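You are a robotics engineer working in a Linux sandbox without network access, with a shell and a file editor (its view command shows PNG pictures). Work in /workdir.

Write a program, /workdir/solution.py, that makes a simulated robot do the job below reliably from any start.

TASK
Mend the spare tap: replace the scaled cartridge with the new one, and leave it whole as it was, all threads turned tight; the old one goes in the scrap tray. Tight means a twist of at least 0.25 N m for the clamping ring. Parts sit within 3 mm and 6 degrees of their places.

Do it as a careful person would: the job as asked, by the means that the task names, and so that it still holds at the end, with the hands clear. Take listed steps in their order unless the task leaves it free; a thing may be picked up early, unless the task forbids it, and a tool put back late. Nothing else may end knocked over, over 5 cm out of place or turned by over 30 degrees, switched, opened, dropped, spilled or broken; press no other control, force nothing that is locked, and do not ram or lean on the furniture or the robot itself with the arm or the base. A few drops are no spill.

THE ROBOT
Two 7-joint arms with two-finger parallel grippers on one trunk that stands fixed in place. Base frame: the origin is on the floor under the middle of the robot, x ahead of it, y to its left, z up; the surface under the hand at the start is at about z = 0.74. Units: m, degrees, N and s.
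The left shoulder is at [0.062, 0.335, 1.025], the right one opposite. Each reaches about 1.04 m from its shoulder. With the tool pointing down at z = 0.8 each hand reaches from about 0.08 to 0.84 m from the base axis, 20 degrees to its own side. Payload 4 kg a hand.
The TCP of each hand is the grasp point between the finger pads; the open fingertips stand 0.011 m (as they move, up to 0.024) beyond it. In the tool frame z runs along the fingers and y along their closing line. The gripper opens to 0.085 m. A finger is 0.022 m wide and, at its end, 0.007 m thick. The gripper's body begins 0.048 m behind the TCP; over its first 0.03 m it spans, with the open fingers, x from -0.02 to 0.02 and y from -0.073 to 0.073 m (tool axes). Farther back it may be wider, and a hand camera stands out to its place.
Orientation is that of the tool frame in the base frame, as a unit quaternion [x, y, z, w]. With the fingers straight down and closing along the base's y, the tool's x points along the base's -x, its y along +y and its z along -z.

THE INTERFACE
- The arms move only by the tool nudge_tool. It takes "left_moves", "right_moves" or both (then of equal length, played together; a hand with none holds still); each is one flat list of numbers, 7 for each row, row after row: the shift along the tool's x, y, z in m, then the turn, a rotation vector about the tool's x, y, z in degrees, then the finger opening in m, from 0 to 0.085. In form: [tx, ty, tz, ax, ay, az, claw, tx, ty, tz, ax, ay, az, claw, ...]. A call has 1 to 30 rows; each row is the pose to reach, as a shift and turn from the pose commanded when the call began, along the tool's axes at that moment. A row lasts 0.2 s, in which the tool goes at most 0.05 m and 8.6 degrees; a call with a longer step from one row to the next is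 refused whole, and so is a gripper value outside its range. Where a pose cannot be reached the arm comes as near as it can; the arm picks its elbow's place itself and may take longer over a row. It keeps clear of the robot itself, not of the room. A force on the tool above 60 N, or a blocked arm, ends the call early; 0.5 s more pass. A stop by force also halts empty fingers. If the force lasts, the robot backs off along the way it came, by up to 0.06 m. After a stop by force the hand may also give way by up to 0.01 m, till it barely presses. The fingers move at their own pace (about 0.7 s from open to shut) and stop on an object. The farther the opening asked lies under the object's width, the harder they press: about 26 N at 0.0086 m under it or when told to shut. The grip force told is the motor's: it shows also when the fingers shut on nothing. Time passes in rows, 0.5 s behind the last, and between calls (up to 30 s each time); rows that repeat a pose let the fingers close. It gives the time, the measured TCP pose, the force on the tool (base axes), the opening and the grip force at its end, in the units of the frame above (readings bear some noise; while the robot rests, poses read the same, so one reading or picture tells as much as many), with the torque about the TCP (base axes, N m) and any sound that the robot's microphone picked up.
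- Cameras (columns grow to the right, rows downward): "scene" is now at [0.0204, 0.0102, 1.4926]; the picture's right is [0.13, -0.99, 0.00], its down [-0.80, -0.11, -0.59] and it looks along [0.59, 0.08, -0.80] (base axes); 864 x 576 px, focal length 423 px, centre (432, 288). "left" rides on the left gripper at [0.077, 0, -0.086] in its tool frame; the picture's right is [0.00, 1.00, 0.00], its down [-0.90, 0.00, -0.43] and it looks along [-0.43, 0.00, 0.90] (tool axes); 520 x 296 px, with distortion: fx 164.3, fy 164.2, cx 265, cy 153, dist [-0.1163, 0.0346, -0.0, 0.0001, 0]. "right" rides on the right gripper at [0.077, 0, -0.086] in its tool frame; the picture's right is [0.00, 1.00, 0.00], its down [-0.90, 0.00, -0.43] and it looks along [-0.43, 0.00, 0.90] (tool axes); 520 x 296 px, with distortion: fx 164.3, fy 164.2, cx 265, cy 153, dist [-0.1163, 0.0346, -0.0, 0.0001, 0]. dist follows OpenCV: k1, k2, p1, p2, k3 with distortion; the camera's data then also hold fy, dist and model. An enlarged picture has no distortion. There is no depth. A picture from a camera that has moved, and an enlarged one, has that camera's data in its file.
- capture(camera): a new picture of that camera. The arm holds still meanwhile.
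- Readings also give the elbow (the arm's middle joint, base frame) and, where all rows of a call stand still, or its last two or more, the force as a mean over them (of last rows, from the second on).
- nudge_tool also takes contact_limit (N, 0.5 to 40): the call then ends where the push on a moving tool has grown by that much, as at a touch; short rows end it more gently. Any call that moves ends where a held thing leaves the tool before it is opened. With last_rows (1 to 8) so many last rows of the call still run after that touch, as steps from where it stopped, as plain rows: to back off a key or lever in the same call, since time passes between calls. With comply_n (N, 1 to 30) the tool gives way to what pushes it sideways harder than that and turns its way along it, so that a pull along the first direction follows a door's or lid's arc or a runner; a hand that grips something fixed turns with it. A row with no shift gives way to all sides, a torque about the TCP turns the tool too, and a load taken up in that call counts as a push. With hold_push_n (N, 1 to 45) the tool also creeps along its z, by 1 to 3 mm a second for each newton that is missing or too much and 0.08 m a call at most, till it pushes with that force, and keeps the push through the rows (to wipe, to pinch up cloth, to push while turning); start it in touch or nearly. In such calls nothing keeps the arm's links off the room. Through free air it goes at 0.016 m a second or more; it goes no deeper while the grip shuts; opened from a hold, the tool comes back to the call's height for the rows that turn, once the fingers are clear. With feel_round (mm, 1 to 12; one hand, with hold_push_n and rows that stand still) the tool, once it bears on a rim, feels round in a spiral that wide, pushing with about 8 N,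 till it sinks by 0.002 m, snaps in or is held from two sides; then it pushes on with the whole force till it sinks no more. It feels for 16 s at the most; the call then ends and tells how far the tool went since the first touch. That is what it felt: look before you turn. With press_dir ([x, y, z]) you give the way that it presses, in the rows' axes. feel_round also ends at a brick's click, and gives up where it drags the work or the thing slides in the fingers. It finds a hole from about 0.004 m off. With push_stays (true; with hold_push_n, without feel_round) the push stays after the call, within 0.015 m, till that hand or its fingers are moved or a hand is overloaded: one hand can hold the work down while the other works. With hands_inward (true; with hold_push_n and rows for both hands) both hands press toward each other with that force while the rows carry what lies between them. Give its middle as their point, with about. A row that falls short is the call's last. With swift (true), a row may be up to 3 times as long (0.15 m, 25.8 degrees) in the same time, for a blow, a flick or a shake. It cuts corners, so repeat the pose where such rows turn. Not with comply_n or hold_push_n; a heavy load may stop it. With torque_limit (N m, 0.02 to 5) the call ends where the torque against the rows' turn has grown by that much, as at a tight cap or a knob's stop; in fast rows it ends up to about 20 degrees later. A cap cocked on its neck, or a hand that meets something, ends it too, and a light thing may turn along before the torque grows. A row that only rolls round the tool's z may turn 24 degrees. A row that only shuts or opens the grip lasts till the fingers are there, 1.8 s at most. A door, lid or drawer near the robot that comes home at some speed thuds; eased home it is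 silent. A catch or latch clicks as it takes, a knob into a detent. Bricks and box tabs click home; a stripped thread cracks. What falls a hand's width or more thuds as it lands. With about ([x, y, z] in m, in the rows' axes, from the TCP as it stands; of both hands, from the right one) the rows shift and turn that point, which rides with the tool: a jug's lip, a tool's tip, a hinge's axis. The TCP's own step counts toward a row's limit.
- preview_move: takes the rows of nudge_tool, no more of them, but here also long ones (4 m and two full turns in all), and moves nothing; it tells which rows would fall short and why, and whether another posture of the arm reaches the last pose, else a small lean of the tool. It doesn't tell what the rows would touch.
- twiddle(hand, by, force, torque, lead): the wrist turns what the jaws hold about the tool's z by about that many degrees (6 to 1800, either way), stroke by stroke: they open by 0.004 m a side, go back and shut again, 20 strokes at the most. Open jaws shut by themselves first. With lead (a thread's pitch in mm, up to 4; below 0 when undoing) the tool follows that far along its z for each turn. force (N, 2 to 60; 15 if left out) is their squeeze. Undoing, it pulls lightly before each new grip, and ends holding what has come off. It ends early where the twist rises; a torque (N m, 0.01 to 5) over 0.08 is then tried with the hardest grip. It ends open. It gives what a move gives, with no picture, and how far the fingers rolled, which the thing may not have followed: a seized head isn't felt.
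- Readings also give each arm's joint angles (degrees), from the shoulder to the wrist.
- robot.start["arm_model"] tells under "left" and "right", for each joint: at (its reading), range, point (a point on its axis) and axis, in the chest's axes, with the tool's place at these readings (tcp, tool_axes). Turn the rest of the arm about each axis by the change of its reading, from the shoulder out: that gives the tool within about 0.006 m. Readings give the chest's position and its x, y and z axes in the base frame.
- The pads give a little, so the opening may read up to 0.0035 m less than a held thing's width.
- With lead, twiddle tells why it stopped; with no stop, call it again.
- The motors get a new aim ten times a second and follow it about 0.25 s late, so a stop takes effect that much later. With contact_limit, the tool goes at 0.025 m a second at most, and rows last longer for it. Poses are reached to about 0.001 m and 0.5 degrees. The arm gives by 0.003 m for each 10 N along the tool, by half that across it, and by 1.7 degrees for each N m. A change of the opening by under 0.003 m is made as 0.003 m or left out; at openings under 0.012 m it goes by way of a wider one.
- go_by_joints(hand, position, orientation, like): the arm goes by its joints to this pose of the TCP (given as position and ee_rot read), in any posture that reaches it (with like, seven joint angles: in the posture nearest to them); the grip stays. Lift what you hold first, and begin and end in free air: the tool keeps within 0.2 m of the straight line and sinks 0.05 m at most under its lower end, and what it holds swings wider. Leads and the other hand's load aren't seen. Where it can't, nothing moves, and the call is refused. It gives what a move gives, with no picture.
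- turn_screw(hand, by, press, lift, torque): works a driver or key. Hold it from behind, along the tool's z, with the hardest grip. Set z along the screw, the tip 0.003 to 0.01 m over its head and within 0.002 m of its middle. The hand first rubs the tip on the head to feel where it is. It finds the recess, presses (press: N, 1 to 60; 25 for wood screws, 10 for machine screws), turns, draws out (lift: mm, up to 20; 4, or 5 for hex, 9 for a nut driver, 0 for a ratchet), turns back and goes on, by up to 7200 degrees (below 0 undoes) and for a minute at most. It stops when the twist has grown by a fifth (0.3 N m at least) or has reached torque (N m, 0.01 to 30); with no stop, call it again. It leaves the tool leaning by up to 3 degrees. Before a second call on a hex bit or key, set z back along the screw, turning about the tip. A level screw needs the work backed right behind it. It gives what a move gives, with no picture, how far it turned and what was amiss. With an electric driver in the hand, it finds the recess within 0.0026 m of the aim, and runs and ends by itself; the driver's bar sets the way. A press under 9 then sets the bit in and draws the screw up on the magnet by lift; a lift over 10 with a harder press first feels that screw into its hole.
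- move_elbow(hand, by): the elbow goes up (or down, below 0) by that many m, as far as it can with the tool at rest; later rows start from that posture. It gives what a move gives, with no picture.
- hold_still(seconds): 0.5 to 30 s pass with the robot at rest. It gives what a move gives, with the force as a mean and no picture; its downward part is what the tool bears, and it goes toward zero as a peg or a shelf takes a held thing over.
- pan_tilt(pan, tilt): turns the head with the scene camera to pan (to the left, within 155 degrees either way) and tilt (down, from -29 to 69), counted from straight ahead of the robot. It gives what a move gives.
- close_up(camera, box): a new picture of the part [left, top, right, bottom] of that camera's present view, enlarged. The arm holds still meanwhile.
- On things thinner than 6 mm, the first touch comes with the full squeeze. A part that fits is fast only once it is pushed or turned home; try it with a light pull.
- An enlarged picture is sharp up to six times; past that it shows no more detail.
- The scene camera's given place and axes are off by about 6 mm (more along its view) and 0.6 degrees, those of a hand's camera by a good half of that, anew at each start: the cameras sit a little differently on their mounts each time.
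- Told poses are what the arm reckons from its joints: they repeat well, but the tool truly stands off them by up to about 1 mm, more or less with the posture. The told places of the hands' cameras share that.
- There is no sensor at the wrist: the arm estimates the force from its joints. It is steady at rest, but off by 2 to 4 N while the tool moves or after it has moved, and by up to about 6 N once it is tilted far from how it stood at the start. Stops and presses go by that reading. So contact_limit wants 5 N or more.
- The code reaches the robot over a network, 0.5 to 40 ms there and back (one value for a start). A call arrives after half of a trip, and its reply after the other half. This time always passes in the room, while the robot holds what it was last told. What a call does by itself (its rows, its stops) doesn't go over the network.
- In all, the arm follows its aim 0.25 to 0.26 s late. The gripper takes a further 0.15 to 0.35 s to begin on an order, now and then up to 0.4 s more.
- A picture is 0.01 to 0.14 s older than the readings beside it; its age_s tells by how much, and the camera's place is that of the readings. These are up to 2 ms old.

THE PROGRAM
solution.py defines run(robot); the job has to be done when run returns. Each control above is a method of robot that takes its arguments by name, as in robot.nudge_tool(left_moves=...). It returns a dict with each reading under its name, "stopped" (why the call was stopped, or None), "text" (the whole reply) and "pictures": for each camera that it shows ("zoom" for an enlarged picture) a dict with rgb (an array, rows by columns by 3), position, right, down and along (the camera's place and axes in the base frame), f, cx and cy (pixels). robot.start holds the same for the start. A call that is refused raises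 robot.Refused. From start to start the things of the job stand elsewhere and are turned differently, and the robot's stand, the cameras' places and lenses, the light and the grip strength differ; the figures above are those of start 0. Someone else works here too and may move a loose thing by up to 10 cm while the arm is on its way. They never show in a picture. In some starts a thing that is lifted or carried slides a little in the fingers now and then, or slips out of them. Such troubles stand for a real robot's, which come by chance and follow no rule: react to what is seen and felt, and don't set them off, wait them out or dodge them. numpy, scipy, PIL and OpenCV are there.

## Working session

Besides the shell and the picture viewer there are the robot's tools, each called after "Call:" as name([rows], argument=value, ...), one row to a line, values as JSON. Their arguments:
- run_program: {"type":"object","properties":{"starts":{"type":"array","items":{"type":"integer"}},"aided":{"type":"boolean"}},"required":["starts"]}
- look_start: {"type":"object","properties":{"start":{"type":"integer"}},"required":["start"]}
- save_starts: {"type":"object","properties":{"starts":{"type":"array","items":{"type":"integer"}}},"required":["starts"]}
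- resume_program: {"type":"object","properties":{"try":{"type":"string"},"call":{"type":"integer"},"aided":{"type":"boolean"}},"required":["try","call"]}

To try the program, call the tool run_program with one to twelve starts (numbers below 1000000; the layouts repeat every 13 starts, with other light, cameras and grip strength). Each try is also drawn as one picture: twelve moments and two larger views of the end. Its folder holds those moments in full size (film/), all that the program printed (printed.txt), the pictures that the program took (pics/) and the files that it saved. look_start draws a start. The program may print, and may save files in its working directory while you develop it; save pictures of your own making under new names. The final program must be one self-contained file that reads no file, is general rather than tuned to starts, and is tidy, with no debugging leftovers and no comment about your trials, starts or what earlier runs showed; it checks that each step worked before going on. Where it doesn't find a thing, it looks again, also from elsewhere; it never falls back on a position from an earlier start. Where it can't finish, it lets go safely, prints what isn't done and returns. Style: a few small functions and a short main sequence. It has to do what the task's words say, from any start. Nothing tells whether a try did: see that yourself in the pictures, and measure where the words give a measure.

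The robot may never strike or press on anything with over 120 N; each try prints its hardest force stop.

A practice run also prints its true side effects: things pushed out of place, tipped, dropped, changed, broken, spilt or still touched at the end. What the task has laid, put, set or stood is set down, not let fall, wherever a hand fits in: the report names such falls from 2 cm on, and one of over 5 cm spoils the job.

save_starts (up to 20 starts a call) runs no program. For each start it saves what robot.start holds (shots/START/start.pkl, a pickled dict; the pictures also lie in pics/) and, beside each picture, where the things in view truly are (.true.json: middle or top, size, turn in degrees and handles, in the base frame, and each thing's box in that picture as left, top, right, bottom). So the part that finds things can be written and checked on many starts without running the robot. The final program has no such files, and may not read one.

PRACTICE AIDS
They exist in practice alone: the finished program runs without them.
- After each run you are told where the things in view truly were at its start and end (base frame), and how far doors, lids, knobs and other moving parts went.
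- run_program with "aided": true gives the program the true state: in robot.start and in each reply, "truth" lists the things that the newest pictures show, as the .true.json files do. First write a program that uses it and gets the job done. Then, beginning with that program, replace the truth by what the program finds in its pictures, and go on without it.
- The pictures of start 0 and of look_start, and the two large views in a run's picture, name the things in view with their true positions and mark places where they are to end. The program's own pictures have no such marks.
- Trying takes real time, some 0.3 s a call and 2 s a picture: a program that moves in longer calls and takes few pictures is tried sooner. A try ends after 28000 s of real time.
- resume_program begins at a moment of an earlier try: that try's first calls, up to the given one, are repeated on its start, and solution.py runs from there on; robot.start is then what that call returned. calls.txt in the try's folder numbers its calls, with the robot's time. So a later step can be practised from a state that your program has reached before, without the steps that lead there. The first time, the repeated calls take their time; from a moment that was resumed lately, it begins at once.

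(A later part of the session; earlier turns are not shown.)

```bash
cd /workdir; wc -l src/*.py; cat src/a_geom.py src/b_pic.py src/c_things.py
```

```text
  182 src/a_geom.py
  166 src/b_pic.py
  123 src/c_things.py
  205 src/d_arm.py
  131 src/e_job.py
  274 src/f_find.py
  194 src/g_handle.py
  299 src/h_steps.py
  150 src/z_dev.py
 1724 total
"""Replace the cartridge of a mixer tap.

Things are found by fitting the outlines of simple solid models to the edges in the pictures.
A pose is a 4 x 4 matrix. A thing's frame lies in the middle of its foot, with z up its axis and
x along its lug, arm or spout.
"""
import contextlib
import functools
import itertools

import cv2
import numpy as np
from scipy.ndimage import maximum_filter1d
from scipy.optimize import least_squares
from scipy.spatial import ConvexHull, cKDTree
from scipy.spatial.transform import Rotation

inv, norm = np.linalg.inv, np.linalg.norm


class Mishap(Exception):
    """A step went wrong and may be tried again."""


class OutOfReach(Mishap):
    """The arm fell short of its goal."""


class Stuck(Exception):
    """The job cannot go on."""


# ------------------------------------------------------------------ poses

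def pose(at=(0, 0, 0), heading=0.0, tilt=(0, 0, 0)):
    """The pose at a place, turned about z by heading and then by the rotation vector tilt."""
    m = np.eye(4)
    m[:3, :3] = (Rotation.from_rotvec(tilt, degrees=True)
                 * Rotation.from_euler("z", heading, degrees=True)).as_matrix()
    m[:3, 3] = at
    return m


def up(height):
    return pose((0, 0, height))


def apply(m, points):
    return points @ m[:3, :3].T + m[:3, 3]


def changed(m, change, frame=None):
    """The pose shifted (mm) and turned (degrees) in a frame, or else about its own origin."""
    frame = pose(m[:3, 3]) if frame is None else frame
    return frame @ pose(change[:3] / 1000, tilt=change[3:]) @ inv(frame) @ m


def heading_of(m, axis=0):
    return np.degrees(np.arctan2(m[1, axis], m[0, axis]))


def tilt_of(m):
    return np.degrees(np.arccos(np.clip(m[2, 2], -1, 1)))


def angle_between(a, b):
    return np.degrees(Rotation.from_matrix(a[:3, :3].T @ b[:3, :3]).magnitude())


def axis_angle(a, b):
    """The angle between two poses' z axes."""
    return tilt_of(inv(a) @ b)


def gap(a, b):
    """The level distance between two poses."""
    return norm(a[:2, 3] - b[:2, 3])


def wrap(angle):
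    return (angle + 180) % 360 - 180


def grid(xs, ys):
    return np.array([(x, y, 0) for x in xs for y in ys], float)


FLIP = pose(tilt=(180, 0, 0))


# ------------------------------------------------------------------ shapes, with sizes in mm

class Solid:
    """A convex piece: its corners, its faces, the pairs of corners joined by a sharp edge,
    and perhaps a hollow that can be seen through."""

    def __init__(self, corners, edges, hollow=None):
        self.corners, self.hollow = corners, hollow
        self.edges = {tuple(sorted(e)) for e in edges}
        self.faces = np.unique(ConvexHull(corners).equations.round(6), axis=0)

    def distance(self, points):
        """How far outside it the points lie at least; below 0 inside."""
        return (points @ self.faces[:, :3].T + self.faces[:, 3]).max(1)

    def crossing(self, points, eye):
        """Where the lines from the points to the eye enter and leave it, as shares of the way."""
        outside = points @ self.faces[:, :3].T + self.faces[:, 3] + 0.0002
        rate = (eye - points) @ self.faces[:, :3].T + 1e-12
        return np.where(rate < 0, -outside / rate, 0).max(1).clip(0), np.where(rate > 0, -outside / rate, 1).min(1)


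def lathe(*rims, smooth=(), sides=36, stretch=(0, 0), hollow=None):
    """A round solid from its sharp rims and its smooth ones, each as (radius, height).
    Stretched, it is a block with rounded corners."""
    angles = (np.arange(sides) + 0.5) * 2 * np.pi / sides
    circle = np.transpose([np.cos(angles), np.sin(angles)])
    corners = [(*(r * way + stretch * np.sign(way)), z) for r, z in rims + smooth for way in circle]
    edges = [(k * sides + i, k * sides + (i + 1) % sides) for k in range(len(rims)) for i in range(sides)]
    return Solid(np.array(corners) / 1000, edges, hollow)


def box(xs, ys, zs):
    return Solid(np.array(list(itertools.product(xs, ys, zs))) / 1000,
                 [(i, i | bit) for i in range(8) for bit in (1, 2, 4) if not i & bit])


def moved(m, solids):
    return [Solid(apply(m, s.corners), s.edges) for s in solids]


def dotted(ends, eye, spacing):
    """Points along the lines between pairs of ends, evenly as the eye sees them, and the lines' directions."""
    starts, steps = ends[:, 0], ends[:, 1] - ends[:, 0]
    lengths = norm(np.cross(steps, starts - eye), axis=1) / norm(starts - eye, axis=1)
    counts = np.maximum(1, np.round(lengths / spacing)).astype(int)
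    shares = np.concatenate([(np.arange(n) + 0.5) / n for n in counts])
    starts, steps = np.repeat(starts, counts, 0), np.repeat(steps, counts, 0)
    return starts + shares[:, None] * steps, steps / norm(steps, axis=1, keepdims=True)


def skin(solids):
    """Points all over the solids' surfaces."""
    points = [s.corners for s in solids]
    for s in solids:
        ranges = [np.linspace(a, b, 2 + int((b - a) / 0.006)) for a, b in zip(s.corners.min(0), s.corners.max(0))]
        lattice = np.array(list(itertools.product(*ranges)))
        depth = -s.distance(lattice)
        points.append(lattice[(depth > -1e-5) & (depth < 0.004)])
    return np.concatenate(points)


def room(solids, m, points):
    """How far the solids, in that pose, keep clear of the points."""
    local, corners = apply(inv(m), points), np.concatenate([s.corners for s in solids])
    local = local[((local > corners.min(0) - 0.02) & (local < corners.max(0) + 0.02)).all(1)]
    return min(s.distance(local).min(initial=0.02) for s in solids)


def hidden(solids, points, eye):
    """Which of the points one of the solids hides from the eye."""
    covered = np.zeros(len(points), bool)
    for s in solids:
        enters, leaves = s.crossing(points, eye)
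        opens, closes = s.hollow.crossing(points, eye) if s.hollow else (1, 0)
        covered |= (enters < leaves) & ((enters < opens) | (closes < leaves))
    return covered


def outline(solids, eye, spacing):
    """Points and directions of the edges and silhouettes that are seen from the eye."""
    ends = []
    for s in solids:
        rays = s.corners - eye
        view = Rotation.align_vectors([[0, 0, 1]], [rays.mean(0)])[0].apply(rays)
        silhouette = ConvexHull(view[:, :2] / view[:, 2:]).simplices
        ends.append(s.corners[list(s.edges | {tuple(sorted(e)) for e in silhouette})])
    points, ways = dotted(np.concatenate(ends), eye, spacing)
    seen = ~hidden(solids, points, eye)
    return points[seen], ways[seen]


# ------------------------------------------------------------------ pictures

def camera_pose(shot):
    m = pose(shot["position"])
    m[:3, :3] = Rotation.from_matrix(np.transpose([shot["right"], shot["down"], shot["along"]])).as_matrix()
    return m


def edges_of(rgb):
    """Thin edges as complex numbers: the length is their strength, the angle twice their normal's."""
    soft = cv2.GaussianBlur(rgb.astype(np.float32), (0, 0), 1.3)
    gx, gy = (cv2.Sobel(soft, -1, *d) for d in ((1, 0), (0, 1)))
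    gx, gy = (g - 0.5 * g.mean(2, keepdims=True) for g in (gx, gy))
    twice = ((gx + 1j * gy) ** 2).sum(2)
    slope = np.sqrt(twice) * 40
    floor = np.clip(2 * np.percentile(abs(slope), 25), 100, 200)
    thin = cv2.Canny(slope.real.astype(np.int16), slope.imag.astype(np.int16), floor, floor, L2gradient=True)
    return (thin > 0) * twice / (abs(twice) + (floor / 20) ** 2)


def colours_of(rgb):
    """A mask for each colour that things are told by. Brass may glare white."""
    hue, saturation, value = cv2.split(cv2.cvtColor(cv2.blur(rgb, (3, 3)).astype(np.float32), cv2.COLOR_RGB2HSV))
    masks = {"red": (abs(wrap(hue - 2)) < 14) & (saturation > 0.33),
             "brass": (abs(hue - 45) < 20) & (saturation > np.where(hue > 50, 0.35, 0.58)),
             "blue": (abs(hue - 220) < 25) & (saturation > 0.4)}
    plain, glare = ~np.any(list(masks.values()), 0), value > 225
    tan = (abs(hue - 36) < 16) & (abs(saturation - 0.45) < 0.17)
    return {**masks, "plain": plain, "tan": tan, "brass": masks["brass"] | glare}


class Picture:
    """A picture without distortion. Places in it are complex numbers: column + 1j * row."""

    def __init__(self, shot, mount_error=np.eye(4)):
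        self.call, self.told, self.holder = STATE["pic"], camera_pose(shot), None  #dev
        self.rgb, self.camera = shot["rgb"], camera_pose(shot) @ mount_error
        self.f, self.centre = shot["f"], complex(shot["cx"] - 0.5, shot["cy"] - 0.5)
        self.edges, self.colours = edges_of(shot["rgb"]), colours_of(shot["rgb"])
        self.blurred = {}
        self.hand = self.screens = []

    def pixels(self, points):
        seen = apply(inv(self.camera), points)
        return (seen[..., 0] + 1j * seen[..., 1]) / np.maximum(seen[..., 2], 1e-3) * self.f + self.centre

    def scale(self, points):
        """Pixels to the metre at these points."""
        return self.f / norm(points.reshape(-1, 3).mean(0) - self.camera[:3, 3])

    def normals(self, points, ways):
        run = self.pixels(points + 1e-4 * ways) - self.pixels(points)
        return 1j * run / (abs(run) + 1e-12)

    def colour(self, name, points):
        return sample(self.colours[name].astype(np.float32), np.atleast_2d(self.pixels(points)))

    def shows(self, points):
        """Which of the points lie within the picture, and which of those nothing screens."""
        at, (rows, columns) = self.pixels(points), self.edges.shape
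        within = (at.real > 0) & (at.real < columns) & (at.imag > 0) & (at.imag < rows)
        return within, within & ~hidden(self.screens, points, self.camera[:3, 3])

    def cover(self, points, margin):
        """The patch in which these points are seen, widened by a margin in pixels."""
        at, mask = self.pixels(points), np.zeros(self.edges.shape, np.uint8)
        cv2.fillConvexPoly(mask, cv2.convexHull(np.transpose([at.real, at.imag]).astype(np.int32)), 1)
        return cv2.dilate(mask, np.ones((2 * margin + 1,) * 2)) > 0

    def blank(self, points):
        """Rub out the edges where these points are seen."""
        self.edges[self.cover(points, 2)] = 0
        self.blurred = {}

    def strength(self, at, normals, blur):
        """How nearly each place lies on an edge with that normal, up to 1."""
        blur = max(1, round(blur))
        if blur not in self.blurred:
            edges = self.edges * abs(self.edges) if blur > 2 else self.edges
            parts = np.dstack([edges.real, edges.imag]).astype(np.float32)
            self.blurred[blur] = cv2.GaussianBlur(parts, (0, 0), blur) * blur * 2.5
        found, wanted = sample(self.blurred[blur], at), normals ** 2
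        return np.minimum(found[..., 0] * wanted.real + found[..., 1] * wanted.imag, 1)

    def outline(self, solids, m, spacing=0.0015):
        """The part of the outline that this picture shows, and the number of its points with nothing screened."""
        points, ways = outline(solids, apply(inv(m), self.camera[:3, 3]), spacing)
        points, ways = apply(m, points), ways @ m[:3, :3].T
        within, clear = self.shows(points)
        return points[clear], ways[clear], within.sum()

    def support(self, solids, m, shifts, grain):
        """For each shift of the pose, how many of the outline's points lie on edges; and out of how many."""
        points, ways, shown = self.outline(solids, m, max(grain, 0.0015))
        count, every = len(points), 1 + len(points) // 200 if len(shifts) > 1 else 1
        if count < 10:
            return np.zeros(len(shifts)), count, shown
        points, normals = points[::every], self.normals(points[::every], ways[::every])
        strength = self.strength(self.pixels(points + shifts[:, None]), normals, grain * self.scale(points))
        return strength.mean(1) * count, count, shown

    def misses(self, solids, m, reach):
        """Pairs the outline with the edges within reach; gives the misses (mm) as a function of the pose."""
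        points, ways, _ = self.outline(solids, m)
        if not len(points):
            return lambda _: []
        normals, scale, offsets = self.normals(points, ways), self.scale(points), np.linspace(-1, 1, 25)
        probes = self.pixels(points)[:, None] + normals[:, None] * offsets * max(reach * scale, 2)
        strength = self.strength(probes, normals[:, None], 1) * np.exp(-1.5 * offsets ** 2)
        goals = probes[np.arange(len(points)), strength.argmax(1)]
        weights, own = strength.max(1).clip(0) * 1000 / scale, apply(inv(m), points)
        return lambda new: weights * ((self.pixels(apply(new, own)) - goals) / normals).real


def sample(image, at):
    """The image's values at a table of places."""
    return cv2.remap(image, at.real.astype(np.float32), at.imag.astype(np.float32), cv2.INTER_LINEAR)


def match_of(pictures, solids, m, shifts=np.zeros((1, 3)), grain=0.0004):
    """For each shift of the pose, the share of the outline that lies on edges."""
    supported, clear, shown = map(sum, zip(*(p.support(solids, m, shifts, grain) for p in pictures)))
    return supported / max(clear, 0.6 * shown, 50 * len(pictures))


def refine(pictures, solids, m, reach, spread, frame):
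    """The pose near m that suits the edges best; spread tells how far each shift and turn may be off."""
    def residuals(y):
        new = changed(m, y * spread, frame)
        return np.concatenate([y, *(miss(new) for miss in misses)])

    x = np.zeros(6)
    for within in np.geomspace(reach, 0.0007, 6):
        misses = [p.misses(solids, changed(m, x * spread, frame), within) for p in pictures]
        x = least_squares(residuals, x, method="lm", max_nfev=14).x
    return changed(m, x * spread, frame)


def best_of(found):
    """The best of some pairs (match, pose)."""
    return max(found, key=lambda f: f[0], default=(0, None))


def fit(pictures, solids, guesses, radius, spread, grain=0.0015, frame=None):
    """(match, pose) of the best fit. Each guess is slid about within the radius in steps of grain,
    and the best few are refined."""
    steps = np.arange(-round(radius / grain), round(radius / grain) + 1) * grain
    shifts, rough = grid(steps, steps), []
    for m in guesses:
        match = match_of(pictures, solids, m, shifts, grain)
        for _ in range(2):
            best = match.argmax()
            rough.append((match[best], pose(shifts[best]) @ m))
            match[norm(shifts - shifts[best], axis=1) < 3 * grain] = -1
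    rough.sort(key=lambda r: -r[0])
    fine = [refine(pictures, solids, m, 1.7 * grain, spread, frame) for _, m in rough[:min(3 + len(guesses) // 40, 12)]]
    return best_of((match_of(pictures, solids, m)[0], m) for m in fine)


# How far a pose may be off: its shifts in mm and its turns in degrees.
FLAT = np.array([10, 10, 0, 0, 0, 10])
UNEVEN = np.array([10, 10, 2, 4, 4, 10])
IN_HAND = np.array([3, 0.3, 2, 0.3, 3, 3])
ON_MOUNT = np.array([5, 5, 5, 0.4, 0.4, 0.4])


# ------------------------------------------------------------------ the things of the job

UPRIGHT, ON_SIDE, UPSIDE_DOWN = np.eye(4), pose(tilt=(0, -90, 0)), pose(tilt=(0, 180, 0))
SLANTS = [pose(tilt=(0, -angle, 0)) for angle in (28, 48, 68, 112, 132, 152)]


class Thing:
    """faces: in how many directions it looks the same; paint: points at which its colour shows;
    rests: how it can lie on a floor; leans: how it can lie propped up on something."""
    rests, leans = [UPRIGHT], []

    def __init__(self, name, solids, colour="plain", faces=2):
        self.name, self.solids, self.colour, self.faces = name, solids, colour, faces
        self.skin = self.paint = skin(solids)
        self.middle = (self.skin.min(0) + self.skin.max(0)) / 2
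        self.pose, self.lost, self.finds = None, True, []

    def place(self):
        return apply(self.pose, self.middle)

    def foot(self, m):
        """The height of its lowest point in that pose."""
        return apply(m, self.skin)[:, 2].min()

    def rested(self, m, floor):
        return up(floor - self.foot(m)) @ m

    def attitudes(self, tilt):
        """Its poses on a floor with that tilt, turned every way, with its middle over the origin."""
        period = 360 / self.faces if abs(tilt[2, 2]) > 0.99 and self.faces > 2 else 360
        last = 0 if self.pose is None else heading_of(self.pose)
        return [self.rested(pose(heading=last + turn) @ tilt @ pose(-self.middle), 0)
                for turn in np.arange(0, period, 12 if period == 360 else 30)]

    def tipped(self, m, angle):
        """The pose tipped to every side, as if one edge were propped up."""
        ways = np.linspace(0, 2 * np.pi, max(6, angle // 3), endpoint=False)
        tips = [np.array([0, 0, 0, np.cos(way), np.sin(way), 0]) * angle for way in ways]
        return [self.rested(changed(m, tip, pose(apply(m, self.middle))), self.foot(m)) for tip in tips]

    def lookalikes(self, m):
        """The pose, and others that it may be taken for: turned end for end, or tipped over a step."""
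        swapped = changed(m, np.array([0, 0, 0, 0, 0, 180]), pose(apply(m, self.middle)))
        return [m, swapped, *self.tipped(m, 10), *self.tipped(up(-0.008) @ m, 10)]


class Part(Thing):
    """A part of the tap. seat: its foot's height in the tap; entry: how far above that it has to be lined up;
    tips: the height of the fingertips that hold it from above;
    pinches: where it can be held, the usual place first, as (frame, length along that frame's z, width, faces);
    heavy: its centre of mass; stands: the poses on a floor in which it can be let go."""

    def __init__(self, name, solids, colour, paint, seat, entry, tips, pinches, heavy, faces=12,
                 rests=(UPRIGHT, ON_SIDE, UPSIDE_DOWN), leans=SLANTS):
        super().__init__(name, solids, colour, faces)
        self.paint = lathe((paint[0], paint[1]), (paint[0], paint[1] + 1)).corners
        self.seat, self.entry, self.tips, self.pinches, self.width = seat, entry, tips, pinches, pinches[0][2]
        self.rests, self.leans, self.heavy = rests, leans, np.array(heavy)
        spins = [pose(heading=spin) for spin in range(0, 360, 15)]
        level = [self.rested(tilt @ spin, 0) for tilt in rests for spin in (spins if tilt is ON_SIDE else spins[:1])]
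        askew = [self.rested(pose(tilt=(0, -angle, 0)) @ spin, 0) for angle in (30, 45, 58) for spin in spins]
        self.stands = np.array(level + [m for m in askew if self.rights_itself(m)])

    def rights_itself(self, m):
        """Whether it rests on its foot's rim in this pose, which leans toward -x, and would tip back upright."""
        rim = apply(m, self.solids[0].corners)
        lowest = rim[rim[:, 2].argmin()]
        return lowest[2] < 0.001 and apply(m, self.heavy)[0] > lowest[0] + 0.0025


def cartridge(name, colour):
    solids = [lathe((17.5, 0), (17.5, 36)), lathe((12.5, 50), smooth=((12.5, 36), (11.5, 51))),
              box((-4.4, 4.4), (-4.4, 4.4), (51, 71)), box((17, 20.3), (-2.3, 2.3), (28, 36))]
    pinches = [(up(0.053), 0.018, 0.009, 24), (up(0.037), 0.013, 0.025, 24), (up(0), 0.036, 0.035, 24)]
    return Part(name, solids, colour, paint=(9, 42), seat=0.092, entry=0.036, tips=0.0525, pinches=pinches,
                heavy=(0, 0, 0.028), faces=4, rests=(UPRIGHT, ON_SIDE), leans=SLANTS[:-1])


def lever():
    root = pose((0.02, 0, 0.0187), tilt=(0, 87, 0))
    solids = [lathe((21.7, 0), (7.5, 0), (18.7, 25.2), smooth=((21.7, 20.5), (9, 25.8))),
              *moved(root, [box((-2.25, 2.25), (-7, 7), (0, 65))])]
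    leans = [pose(tilt=(0, pitch, 0)) @ pose(tilt=(roll, 0, 0))
             for roll in range(0, 360, 45) for pitch in (-22, 0, 25) if pitch or roll % 90]
    return Part("lever", solids, "plain", paint=(14, 15), seat=0.144, entry=0.019, tips=0.0015,
                pinches=[(up(0), 0.0205, 0.044, 24), (root, 0.065, 0.014, 2)], heavy=(0.006, 0, 0.014), faces=2,
                rests=(UPRIGHT, pose(tilt=(90, 8, 8)), pose(tilt=(-90, 8, -8)), UPSIDE_DOWN), leans=leans)


def shroud():
    solids = [lathe((26.5, 0), (26.5, 19), (13.2, 27), (24.5, 0), hollow=lathe((25, -1), (25, 18), (13.7, 27.5)))]
    return Part("shroud", solids, "plain", paint=(19, 20), seat=0.116, entry=0.017, tips=0.0015,
                pinches=[(up(0), 0.019, 0.053, 24)], heavy=(0, 0, 0.015))


def ring():
    solids = [lathe((23.2, 0), (23.2, 15), (13, 15), (20.8, 0), hollow=lathe((21.3, -1), (21.3, 9), (13.5, 15.5)))]
    return Part("clamping ring", solids, "brass", paint=(16.5, 12), seat=0.118, entry=0.012, tips=0.0015,
                pinches=[(up(0), 0.015, 0.0475, 24)], heavy=(0, 0, 0.0095))


def tap():
    spout = moved(pose((0, 0, 0.062), tilt=(0, 79, 0)), [lathe(smooth=((10.5, 20), (10.5, 128)), sides=24)])
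    return Thing("tap", [box((-64.7, 105), (-61.7, 61.7), (0, 27)), lathe((26.5, 27), (26.5, 116.5)),
                         lathe((20.4, 116.5), (20.4, 128), (18.6, 128)), *spout], faces=1)


def tray():
    floor, whole = box((-46, 46), (-56, 56), (1, 4)), lathe((13, 0), (13, 24), (10.5, 24), sides=24, stretch=(37, 47))
    thing = Thing("scrap tray", [floor, whole])
    thing.skin = thing.skin[(abs(thing.skin[:, :2]) > (0.045, 0.055)).any(1) | (thing.skin[:, 2] < 0.005)]
    return thing


def board():
    return Thing("board", [box((-265, 265), (-135, 135), (0, 8))], "red")


def leaflet():
    """The room that is left for the leaflet behind the board, in the board's frame."""
    return Thing("leaflet", moved(pose((0, 0.155, 0), tilt=(-12, 0, 0)), [box((-350, 350), (0, 1), (0, 275))]))
```

```bash
cd /workdir; cat src/d_arm.py src/e_job.py
```

```text
# ------------------------------------------------------------------ an arm

WIDE, UPPER_ARM, FOREARM, WRIST = 0.085, 0.421, 0.315, 0.31


def fingertips(opening):
    """How far the fingertips stand beyond the TCP."""
    return np.interp(opening, [0.025, 0.045, 0.053, 0.07, WIDE], [0.0238, 0.022, 0.0208, 0.017, 0.011])


@functools.cache
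def hand_shape(opening):
    """The hand's solids in the tool frame, the wrist and camera last, and points all over them."""
    half, tip = opening * 500, fingertips(opening) * 1000
    finger = (11, 7, tip - 38, tip), (11, 14, tip - 38, tip - 16), (14, 31, -48, tip - 38)
    solids = [box((-wide, wide), (side * half, side * (half + thick)), (start, end))
              for side in (-1, 1) for wide, thick, start, end in finger]
    solids += [box((-20, 20), (-half - 31, half + 31), (-78, -48)), lathe((45, -78), (55, -160), (55, -360), sides=24),
               box((30, 102), (-62, 62), (-125, -80))]
    return solids, skin(solids)


def open_pads():
    """The plates and rubber pads of the wide open fingers, in the tool frame."""
    profile = [(-11, -25), (11, -25), (11, 8.5), (7.4, 12.1), (-7.4, 12.1), (-11, 8.5)]
    edges = [(k + i, k + (i + 1) % 6) for k in (0, 6) for i in range(6)] + [(0, 6), (1, 7)]
    return [Solid(np.array([(x, side * y, z) for y in faces for x, z in profile]) / 1000, edges)
            for side in (-1, 1) for faces in ((42.4, 43.8), (43.8, 48.7))]


class Arm:
    """One arm. Its heading is the direction in which its camera stands out.
    part: what it holds; hold: that part's pose in the tool frame; stand: the attitude in which to set it down."""

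    def __init__(self, job, side):
        self.job, self.side, self.sign = job, side, 1 if side == "left" else -1
        self.shoulder = np.array([0.06, 0.33 * self.sign, 1.025])
        self.lens = job.reply["pictures"][side]
        self.mount, self.mount_error = inv(self.pose) @ camera_pose(self.lens), np.eye(4)
        self.opening = WIDE
        self.part = self.hold = self.held_width = self.stand = None

    def read(self, name):
        return self.job.reply[f"{self.side}_{name}"]

    @property
    def pose(self):
        return pose(self.read("position"), tilt=Rotation.from_quat(self.read("ee_rot")).as_rotvec(degrees=True))

    @property
    def wrist(self):
        """The last joint's angle, counted as a roll about the tool's z."""
        return self.read("joint angles")[6] * self.sign

    @property
    def span(self):
        """The fingers' opening as read, to the mm."""
        return round(max(self.read("width"), 0), 3)

    def stretch(self, place):
        """From the shoulder to the wrist, with the hand pointing down at a place."""
        return place + (0, 0, WRIST) - self.shoulder

    def over(self, place, heading=None):
        """The hand pointing down at a place, by default with the wrist at ease."""
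        x, y, _ = place - self.shoulder
        return pose(place, np.degrees(np.arctan2(y, x)) - 60 * self.sign if heading is None else heading) @ FLIP

    def wrist_angles(self, m):
        """The last three joints' angles at a pose with the elbow up, or None out of reach."""
        x, y, z = reach = apply(m, np.array([0, 0, -WRIST])) - self.shoulder
        length = norm(reach)
        if not 0.25 < length < 0.728 or np.hypot(x, y) < 0.2 or y * self.sign < -0.53:
            return None
        dip = np.arccos((FOREARM ** 2 + length ** 2 - UPPER_ARM ** 2) / (2 * FOREARM * length))
        forearm = Rotation.from_euler("ZY", [np.arctan2(y, x), np.arccos(z / length) + dip])
        swing, bend, twist = (forearm.inv() * Rotation.from_matrix(m[:3, :3])).as_euler("ZYZ", degrees=True)
        return swing, bend, wrap(twist + 180)

    def strain(self, m):
        """How far from ease the wrist is at a pose; infinite if it should not go there."""
        swing, bend, twist = self.wrist_angles(m) or (0, 0, 0)
        allowed = abs(swing) < 100 and 20 < bend < 114 and abs(twist) < 150
        return abs(twist - 60 * self.sign) + abs(swing) if allowed else np.inf

    def straightens(self, m):
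        """Whether the hand comes in line with the forearm at a pose, so that the wrist may flip over."""
        swing, bend, _ = self.wrist_angles(m) or (0, 90, 0)
        return bend < 18 or abs(swing) > 105

    def unwind(self):
        """Rise well above everything and go by the joints to the posture of the start."""
        self.move(up(max(0, 1.1 - self.pose[2, 3])) @ self.pose)
        start = {name: self.job.robot.start[f"{self.side}_{name}"] for name in ("position", "ee_rot", "joint angles")}
        with contextlib.suppress(self.job.robot.Refused):
            self.job.reply = self.job.robot.go_by_joints(hand=self.side, position=[*start["position"][:2], 1.15],
                                                         orientation=start["ee_rot"], like=start["joint angles"])
        log_move(self, self.pose, {"unwind": 1})  #dev
        self.check_hold()

    def raise_elbow(self):
        """Long turns of the hand drag the elbow sideways; bring it back up."""
        across = np.cross((0, 0, 1), apply(self.pose, np.array([0, 0, -WRIST])) - self.shoulder)
        if abs((self.read("elbow") - self.shoulder) @ across) > 0.08 * norm(across):
            self.job.reply = self.job.robot.move_elbow(hand=self.side, by=0.3)
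            log_move(self, self.pose, {"elbow": 1})  #dev
            self.check_hold()

    def path(self, goal, step):
        """Poses from here to the goal, rolling the way that the wrist allows."""
        start = self.pose
        change = inv(start) @ goal
        turn = Rotation.from_matrix(change[:3, :3])
        roll = np.degrees(2 * np.arctan2(*turn.as_quat()[2:]))
        swing = (turn * Rotation.from_euler("z", -roll, degrees=True)).as_rotvec(degrees=True)
        angles = self.wrist_angles(goal)
        wanted = 0 if abs(wrap(roll)) < 20 else (angles[2] if angles else 0) - self.wrist
        roll = wanted + wrap(roll - wanted)
        count = 1 + int(max(norm(change[:3, 3]) / step, np.hypot(roll, norm(swing)) / 8))
        return [start @ pose(change[:3, 3] * s, roll * s, swing * s) for s in np.linspace(0, 1, count + 1)]

    def follow(self, poses, **options):
        """Go from the first pose through the others. Tells whether something stopped the arm."""
        for first in range(0, len(poses) - 1, 30):
            rows = [inv(poses[first]) @ m for m in poses[first + 1:first + 31]]
            moves = [float(v) for m in rows for v in
                     (*m[:3, 3], *Rotation.from_matrix(m[:3, :3]).as_rotvec(degrees=True), self.opening)]
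            self.job.reply = self.job.robot.nudge_tool(**{f"{self.side}_moves": moves}, **options)
            self.job.snapped |= "heard: snap" in self.job.reply["text"]
            log_move(self, poses[-1], options)  #dev
            self.check_hold()
            if self.job.reply["stopped"]:
                return True
        return False

    def check_hold(self):
        """Keep track of the held part, and notice when the fingers are empty or have shut on something else."""
        if self.part:
            part, self.part.pose = self.part, self.pose @ self.hold
            if self.read("width") < self.held_width - 0.005 or "left the tool" in (self.job.reply["stopped"] or ""):
                self.give_up()
                raise Mishap(f"the {part.name} slipped out of the hand")

    def give_up(self):
        """Lower whatever is in the fingers till it stands, and let go. The part will have to be looked for."""
        self.part.lost, self.part = True, None
        self.stay()
        if self.read("width") > 0.004:
            self.feel(up(-0.08) @ self.pose)
        self.let_go(self.held_width)

    def move(self, goal, step=0.025, **options):
        return self.follow(self.path(goal, step), **options)

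    def feel(self, goal, force=6):
        """Move slowly. Tells whether the hand touched something on the way."""
        return self.move(goal, 0.004, contact_limit=force)

    def line_up(self, goal):
        """Come down to the goal in steps, each of which makes up for the last one's error."""
        for height in (0.008, 0.003, 0):
            self.move(up(height) @ goal)

    def roll(self, angle, step=22, **options):
        """Turn about the tool's z alone; clockwise, seen from above, when pointing down."""
        count = 1 + int(abs(angle) / step)
        return self.follow([pose(heading=a) for a in np.linspace(0, angle, count + 1)], **options)

    def stay(self, rows=1, **options):
        return self.follow([np.eye(4)] * (rows + 1), **options)

    def grip(self, opening):
        self.opening, self.part = min(round(opening, 3), WIDE), None
        self.stay()

    def let_go(self, width=0):
        """Open the fingers past what they hold, or past that width, and lift them clear."""
        self.grip(max(self.read("width"), width) + 0.02)
        self.move(self.pose @ up(-0.045))

    def look(self, points, margin=0.0):
        """An enlarged picture of these points and a level margin round them, once the arm has settled."""
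        self.job.reply = self.job.robot.hold_still(seconds=0.5)
        self.check_hold()
        seen = apply(inv(self.pose @ self.mount), (points[:, None] + grid(*[(-margin, margin)] * 2)).reshape(-1, 3))
        rays = seen[:, :2] / np.maximum(seen[:, 2:], 0.03)
        squares = (rays ** 2).sum(1, keepdims=True).clip(0, 2)
        bend = 1 + self.lens["dist"][0] * squares + self.lens["dist"][1] * squares ** 2
        at = rays * bend * self.lens["f"] + (self.lens["cx"], self.lens["cy"])
        picture = Picture(self.job.close_up(self.side, at, self.lens), self.mount_error)
        picture.hand = moved(self.pose, hand_shape(self.span)[0][:-2])
        picture.holder = self.pose, self.read('width')  #dev
        return picture

    def learn_camera(self):
        """Learn how the hand's camera truly sits from how it sees the open fingers."""
        pads = open_pads()
        picture = self.look(apply(self.pose, np.concatenate([pad.corners for pad in pads])))
        match, m = fit([picture], pads, [self.pose @ up(z) for z in (-0.008, -0.004, 0, 0.004, 0.008)], 0.009, ON_MOUNT)
        log_pads(self, picture, pads, match, m)  #dev
        if match < 0.4:
            raise Mishap(f"the {self.side} hand's fingers were not seen")
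        self.mount_error = self.mount_error @ inv(picture.camera) @ self.pose @ inv(m) @ picture.camera


# ------------------------------------------------------------------ what is known of the bench

class Job:
    """arm: the arm that works on the tap; busy: the arm that is over the bench; fitted: the parts on the tap, with
    their poses in its frame; taken, missed: spots at which setting down, and hand poses at which a grip, failed;
    caution: the limit under which the arms travel after a knock."""

    def __init__(self, robot):
        self.robot, self.reply = robot, robot.start
        self.arms = [Arm(self, "left"), Arm(self, "right")]
        self.arm = self.busy = None
        self.table, self.snapped = 0.74, False
        self.taken, self.missed, self.caution = [], [], {}
        self.bench = self.first_view = None
        self.board, self.tap, self.tray, self.leaflet = board(), tap(), tray(), leaflet()
        self.lever, self.shroud, self.ring = lever(), shroud(), ring()
        self.old, self.new = cartridge("scaled cartridge", "tan"), cartridge("new cartridge", "blue")
        self.parts = [self.lever, self.shroud, self.ring, self.old, self.new]
        self.things = [self.board, self.tap, self.tray, self.leaflet, *self.parts]
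        self.fitted = {part: up(part.seat) for part in (self.old, self.ring, self.shroud, self.lever)}

    def close_up(self, camera, pixels, whole):
        """An enlarged picture of the box round these pixels of a camera's whole picture."""
        size = np.array(whole["rgb"].shape[1::-1])
        low = np.clip(pixels.min(0) - 8, 0, size - 50)
        high = np.clip(pixels.max(0) + 8, low + 50, size)
        return self.robot.close_up(camera=camera, box=[int(v) for v in (*low, *high)])["pictures"]["zoom"]

    def shape(self, thing):
        """A thing's solids; the tap's include the parts fitted to it."""
        parts = self.fitted.items() if thing is self.tap else ()
        return thing.solids + [s for part, m in parts for s in moved(m, part.solids)]

    def note(self, thing, m):
        thing.pose, thing.lost = m, False
        for part, seat in self.fitted.items() if thing is self.tap else ():
            part.pose, part.lost = m @ seat, False

    def others(self, thing):
        return [t for t in self.things if t is not thing and not t.lost]

    def obstacles(self, without, above):
        """Points on all other things, as far as they rise above a height."""
        points = np.concatenate([apply(t.pose, t.skin) for t in self.others(without)] + [np.full((1, 3), 9)])
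        return cKDTree(points[points[:, 2] > above])

    def floor_under(self, places, without=None):
        """The height of the surface under each place."""
        heights = np.full(len(places), self.table)
        for thing in (self.board, self.tray, self.tap):
            if thing is not without and not thing.lost:
                deck, local = thing.solids[0].corners, apply(inv(thing.pose), places)
                over = ((local > deck.min(0)) & (local < deck.max(0)))[:, :2].all(1)
                heights[over] = thing.pose[2, 3] + deck[:, 2].max()
        return heights

    def floors(self, place, doubt, without=None):
        """The heights of the surfaces that may lie under a place."""
        return sorted(set(self.floor_under(place + grid((-doubt, 0, doubt), (-doubt, 0, doubt)), without)))

    def stands_free(self, part, m):
        """Whether the part is upright in this pose, with no step or other thing near enough to prop it up."""
        points = apply(m, part.skin)
        return tilt_of(m) < 3 and np.ptp(self.floor_under(points)) == 0 and \
            clearance(self.obstacles(part, m[2, 3] + 0.004), points) > 0.012

    def in_tray(self, part):
        return (abs(apply(inv(self.tray.pose), part.place())) < (0.045, 0.055, 0.05)).all()

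    def on_axis(self, part):
        """Whether the part is in or on top of the tap."""
        return gap(part.pose, self.tap.pose) < 0.02 and part.pose[2, 3] > self.tap.pose[2, 3] + 0.07


def clearance(obstacles, points):
    """How far the points keep from the obstacles, up to 5 cm."""
    return min(obstacles.query(points, distance_upper_bound=0.05)[0].min(), 0.05)


def arc(job, arm, goal):
    """Poses from here to the goal, raised as far as the things in the way demand."""
    obstacles = job.obstacles(arm.part, job.table + 0.015)
    load = apply(arm.hold, arm.part.skin) if arm.part else hand_shape(arm.opening)[1]
    body = np.concatenate([hand_shape(arm.span)[1], load])
    line, needed = arm.path(goal, 0.025), []
    for m in line:
        points = apply(m, body)
        rise = max(0, job.table + 0.03 - points[:, 2].min())
        while clearance(obstacles, points + (0, 0, rise)) < 0.012 or rise < 0.2 and arm.straightens(up(rise) @ m):
            rise += 0.005
        needed.append(m[2, 3] + rise)
    ridge = np.minimum(np.maximum.accumulate(needed), np.maximum.accumulate(needed[::-1])[::-1])
    ridge, poses = maximum_filter1d(ridge, 5), line[:1]
    for m, height in zip([line[0], *line, line[-1]], [ridge[0], *ridge, needed[-1]]):
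        climb = height - poses[-1][2, 3]
        poses += [up(h - m[2, 3]) @ m for h in np.linspace(height - climb, height, 2 + int(abs(climb) / 0.025))[1:]]
    return poses


def clear_stem(job, arm):
    """Lift the held part slowly till the fingers, should it slip, can no longer shut on the tap's stem."""
    rise = job.tap.pose[2, 3] + job.old.seat + job.old.skin[:, 2].max() + fingertips(0) + 0.003 - arm.pose[2, 3]
    if rise > 0.003:
        inject_catch(job, arm, "lift", rise)  #dev
        arm.feel(up(rise) @ arm.pose, 10)


def travel(job, arm, goal):
    """Go to the goal, or as near above it as is clear. The other arm makes way first."""
    if job.busy not in (arm, None):
        rest(job, job.busy)
    if arm.part and job.on_axis(arm.part):
        clear_stem(job, arm)
    job.busy, poses = arm, arc(job, arm, goal)
    inject(job, arm, poses)  #dev
    if arm.follow(poses, **job.caution):
        job.caution = {"contact_limit": 20}
        raise Mishap("the arm met something on its way")
    arm.raise_elbow()
    if norm(arm.pose[:3, 3] - poses[-1][:3, 3]) > 0.006:
        arm.move(poses[-1])
    if norm(arm.pose[:3, 3] - poses[-1][:3, 3]) > 0.015:
        arm.unwind()
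        raise OutOfReach("the arm did not get there")


def rest(job, arm):
    travel(job, arm, arm.over(arm.shoulder + (0.3, 0, 0.06)))
    job.busy = None
```

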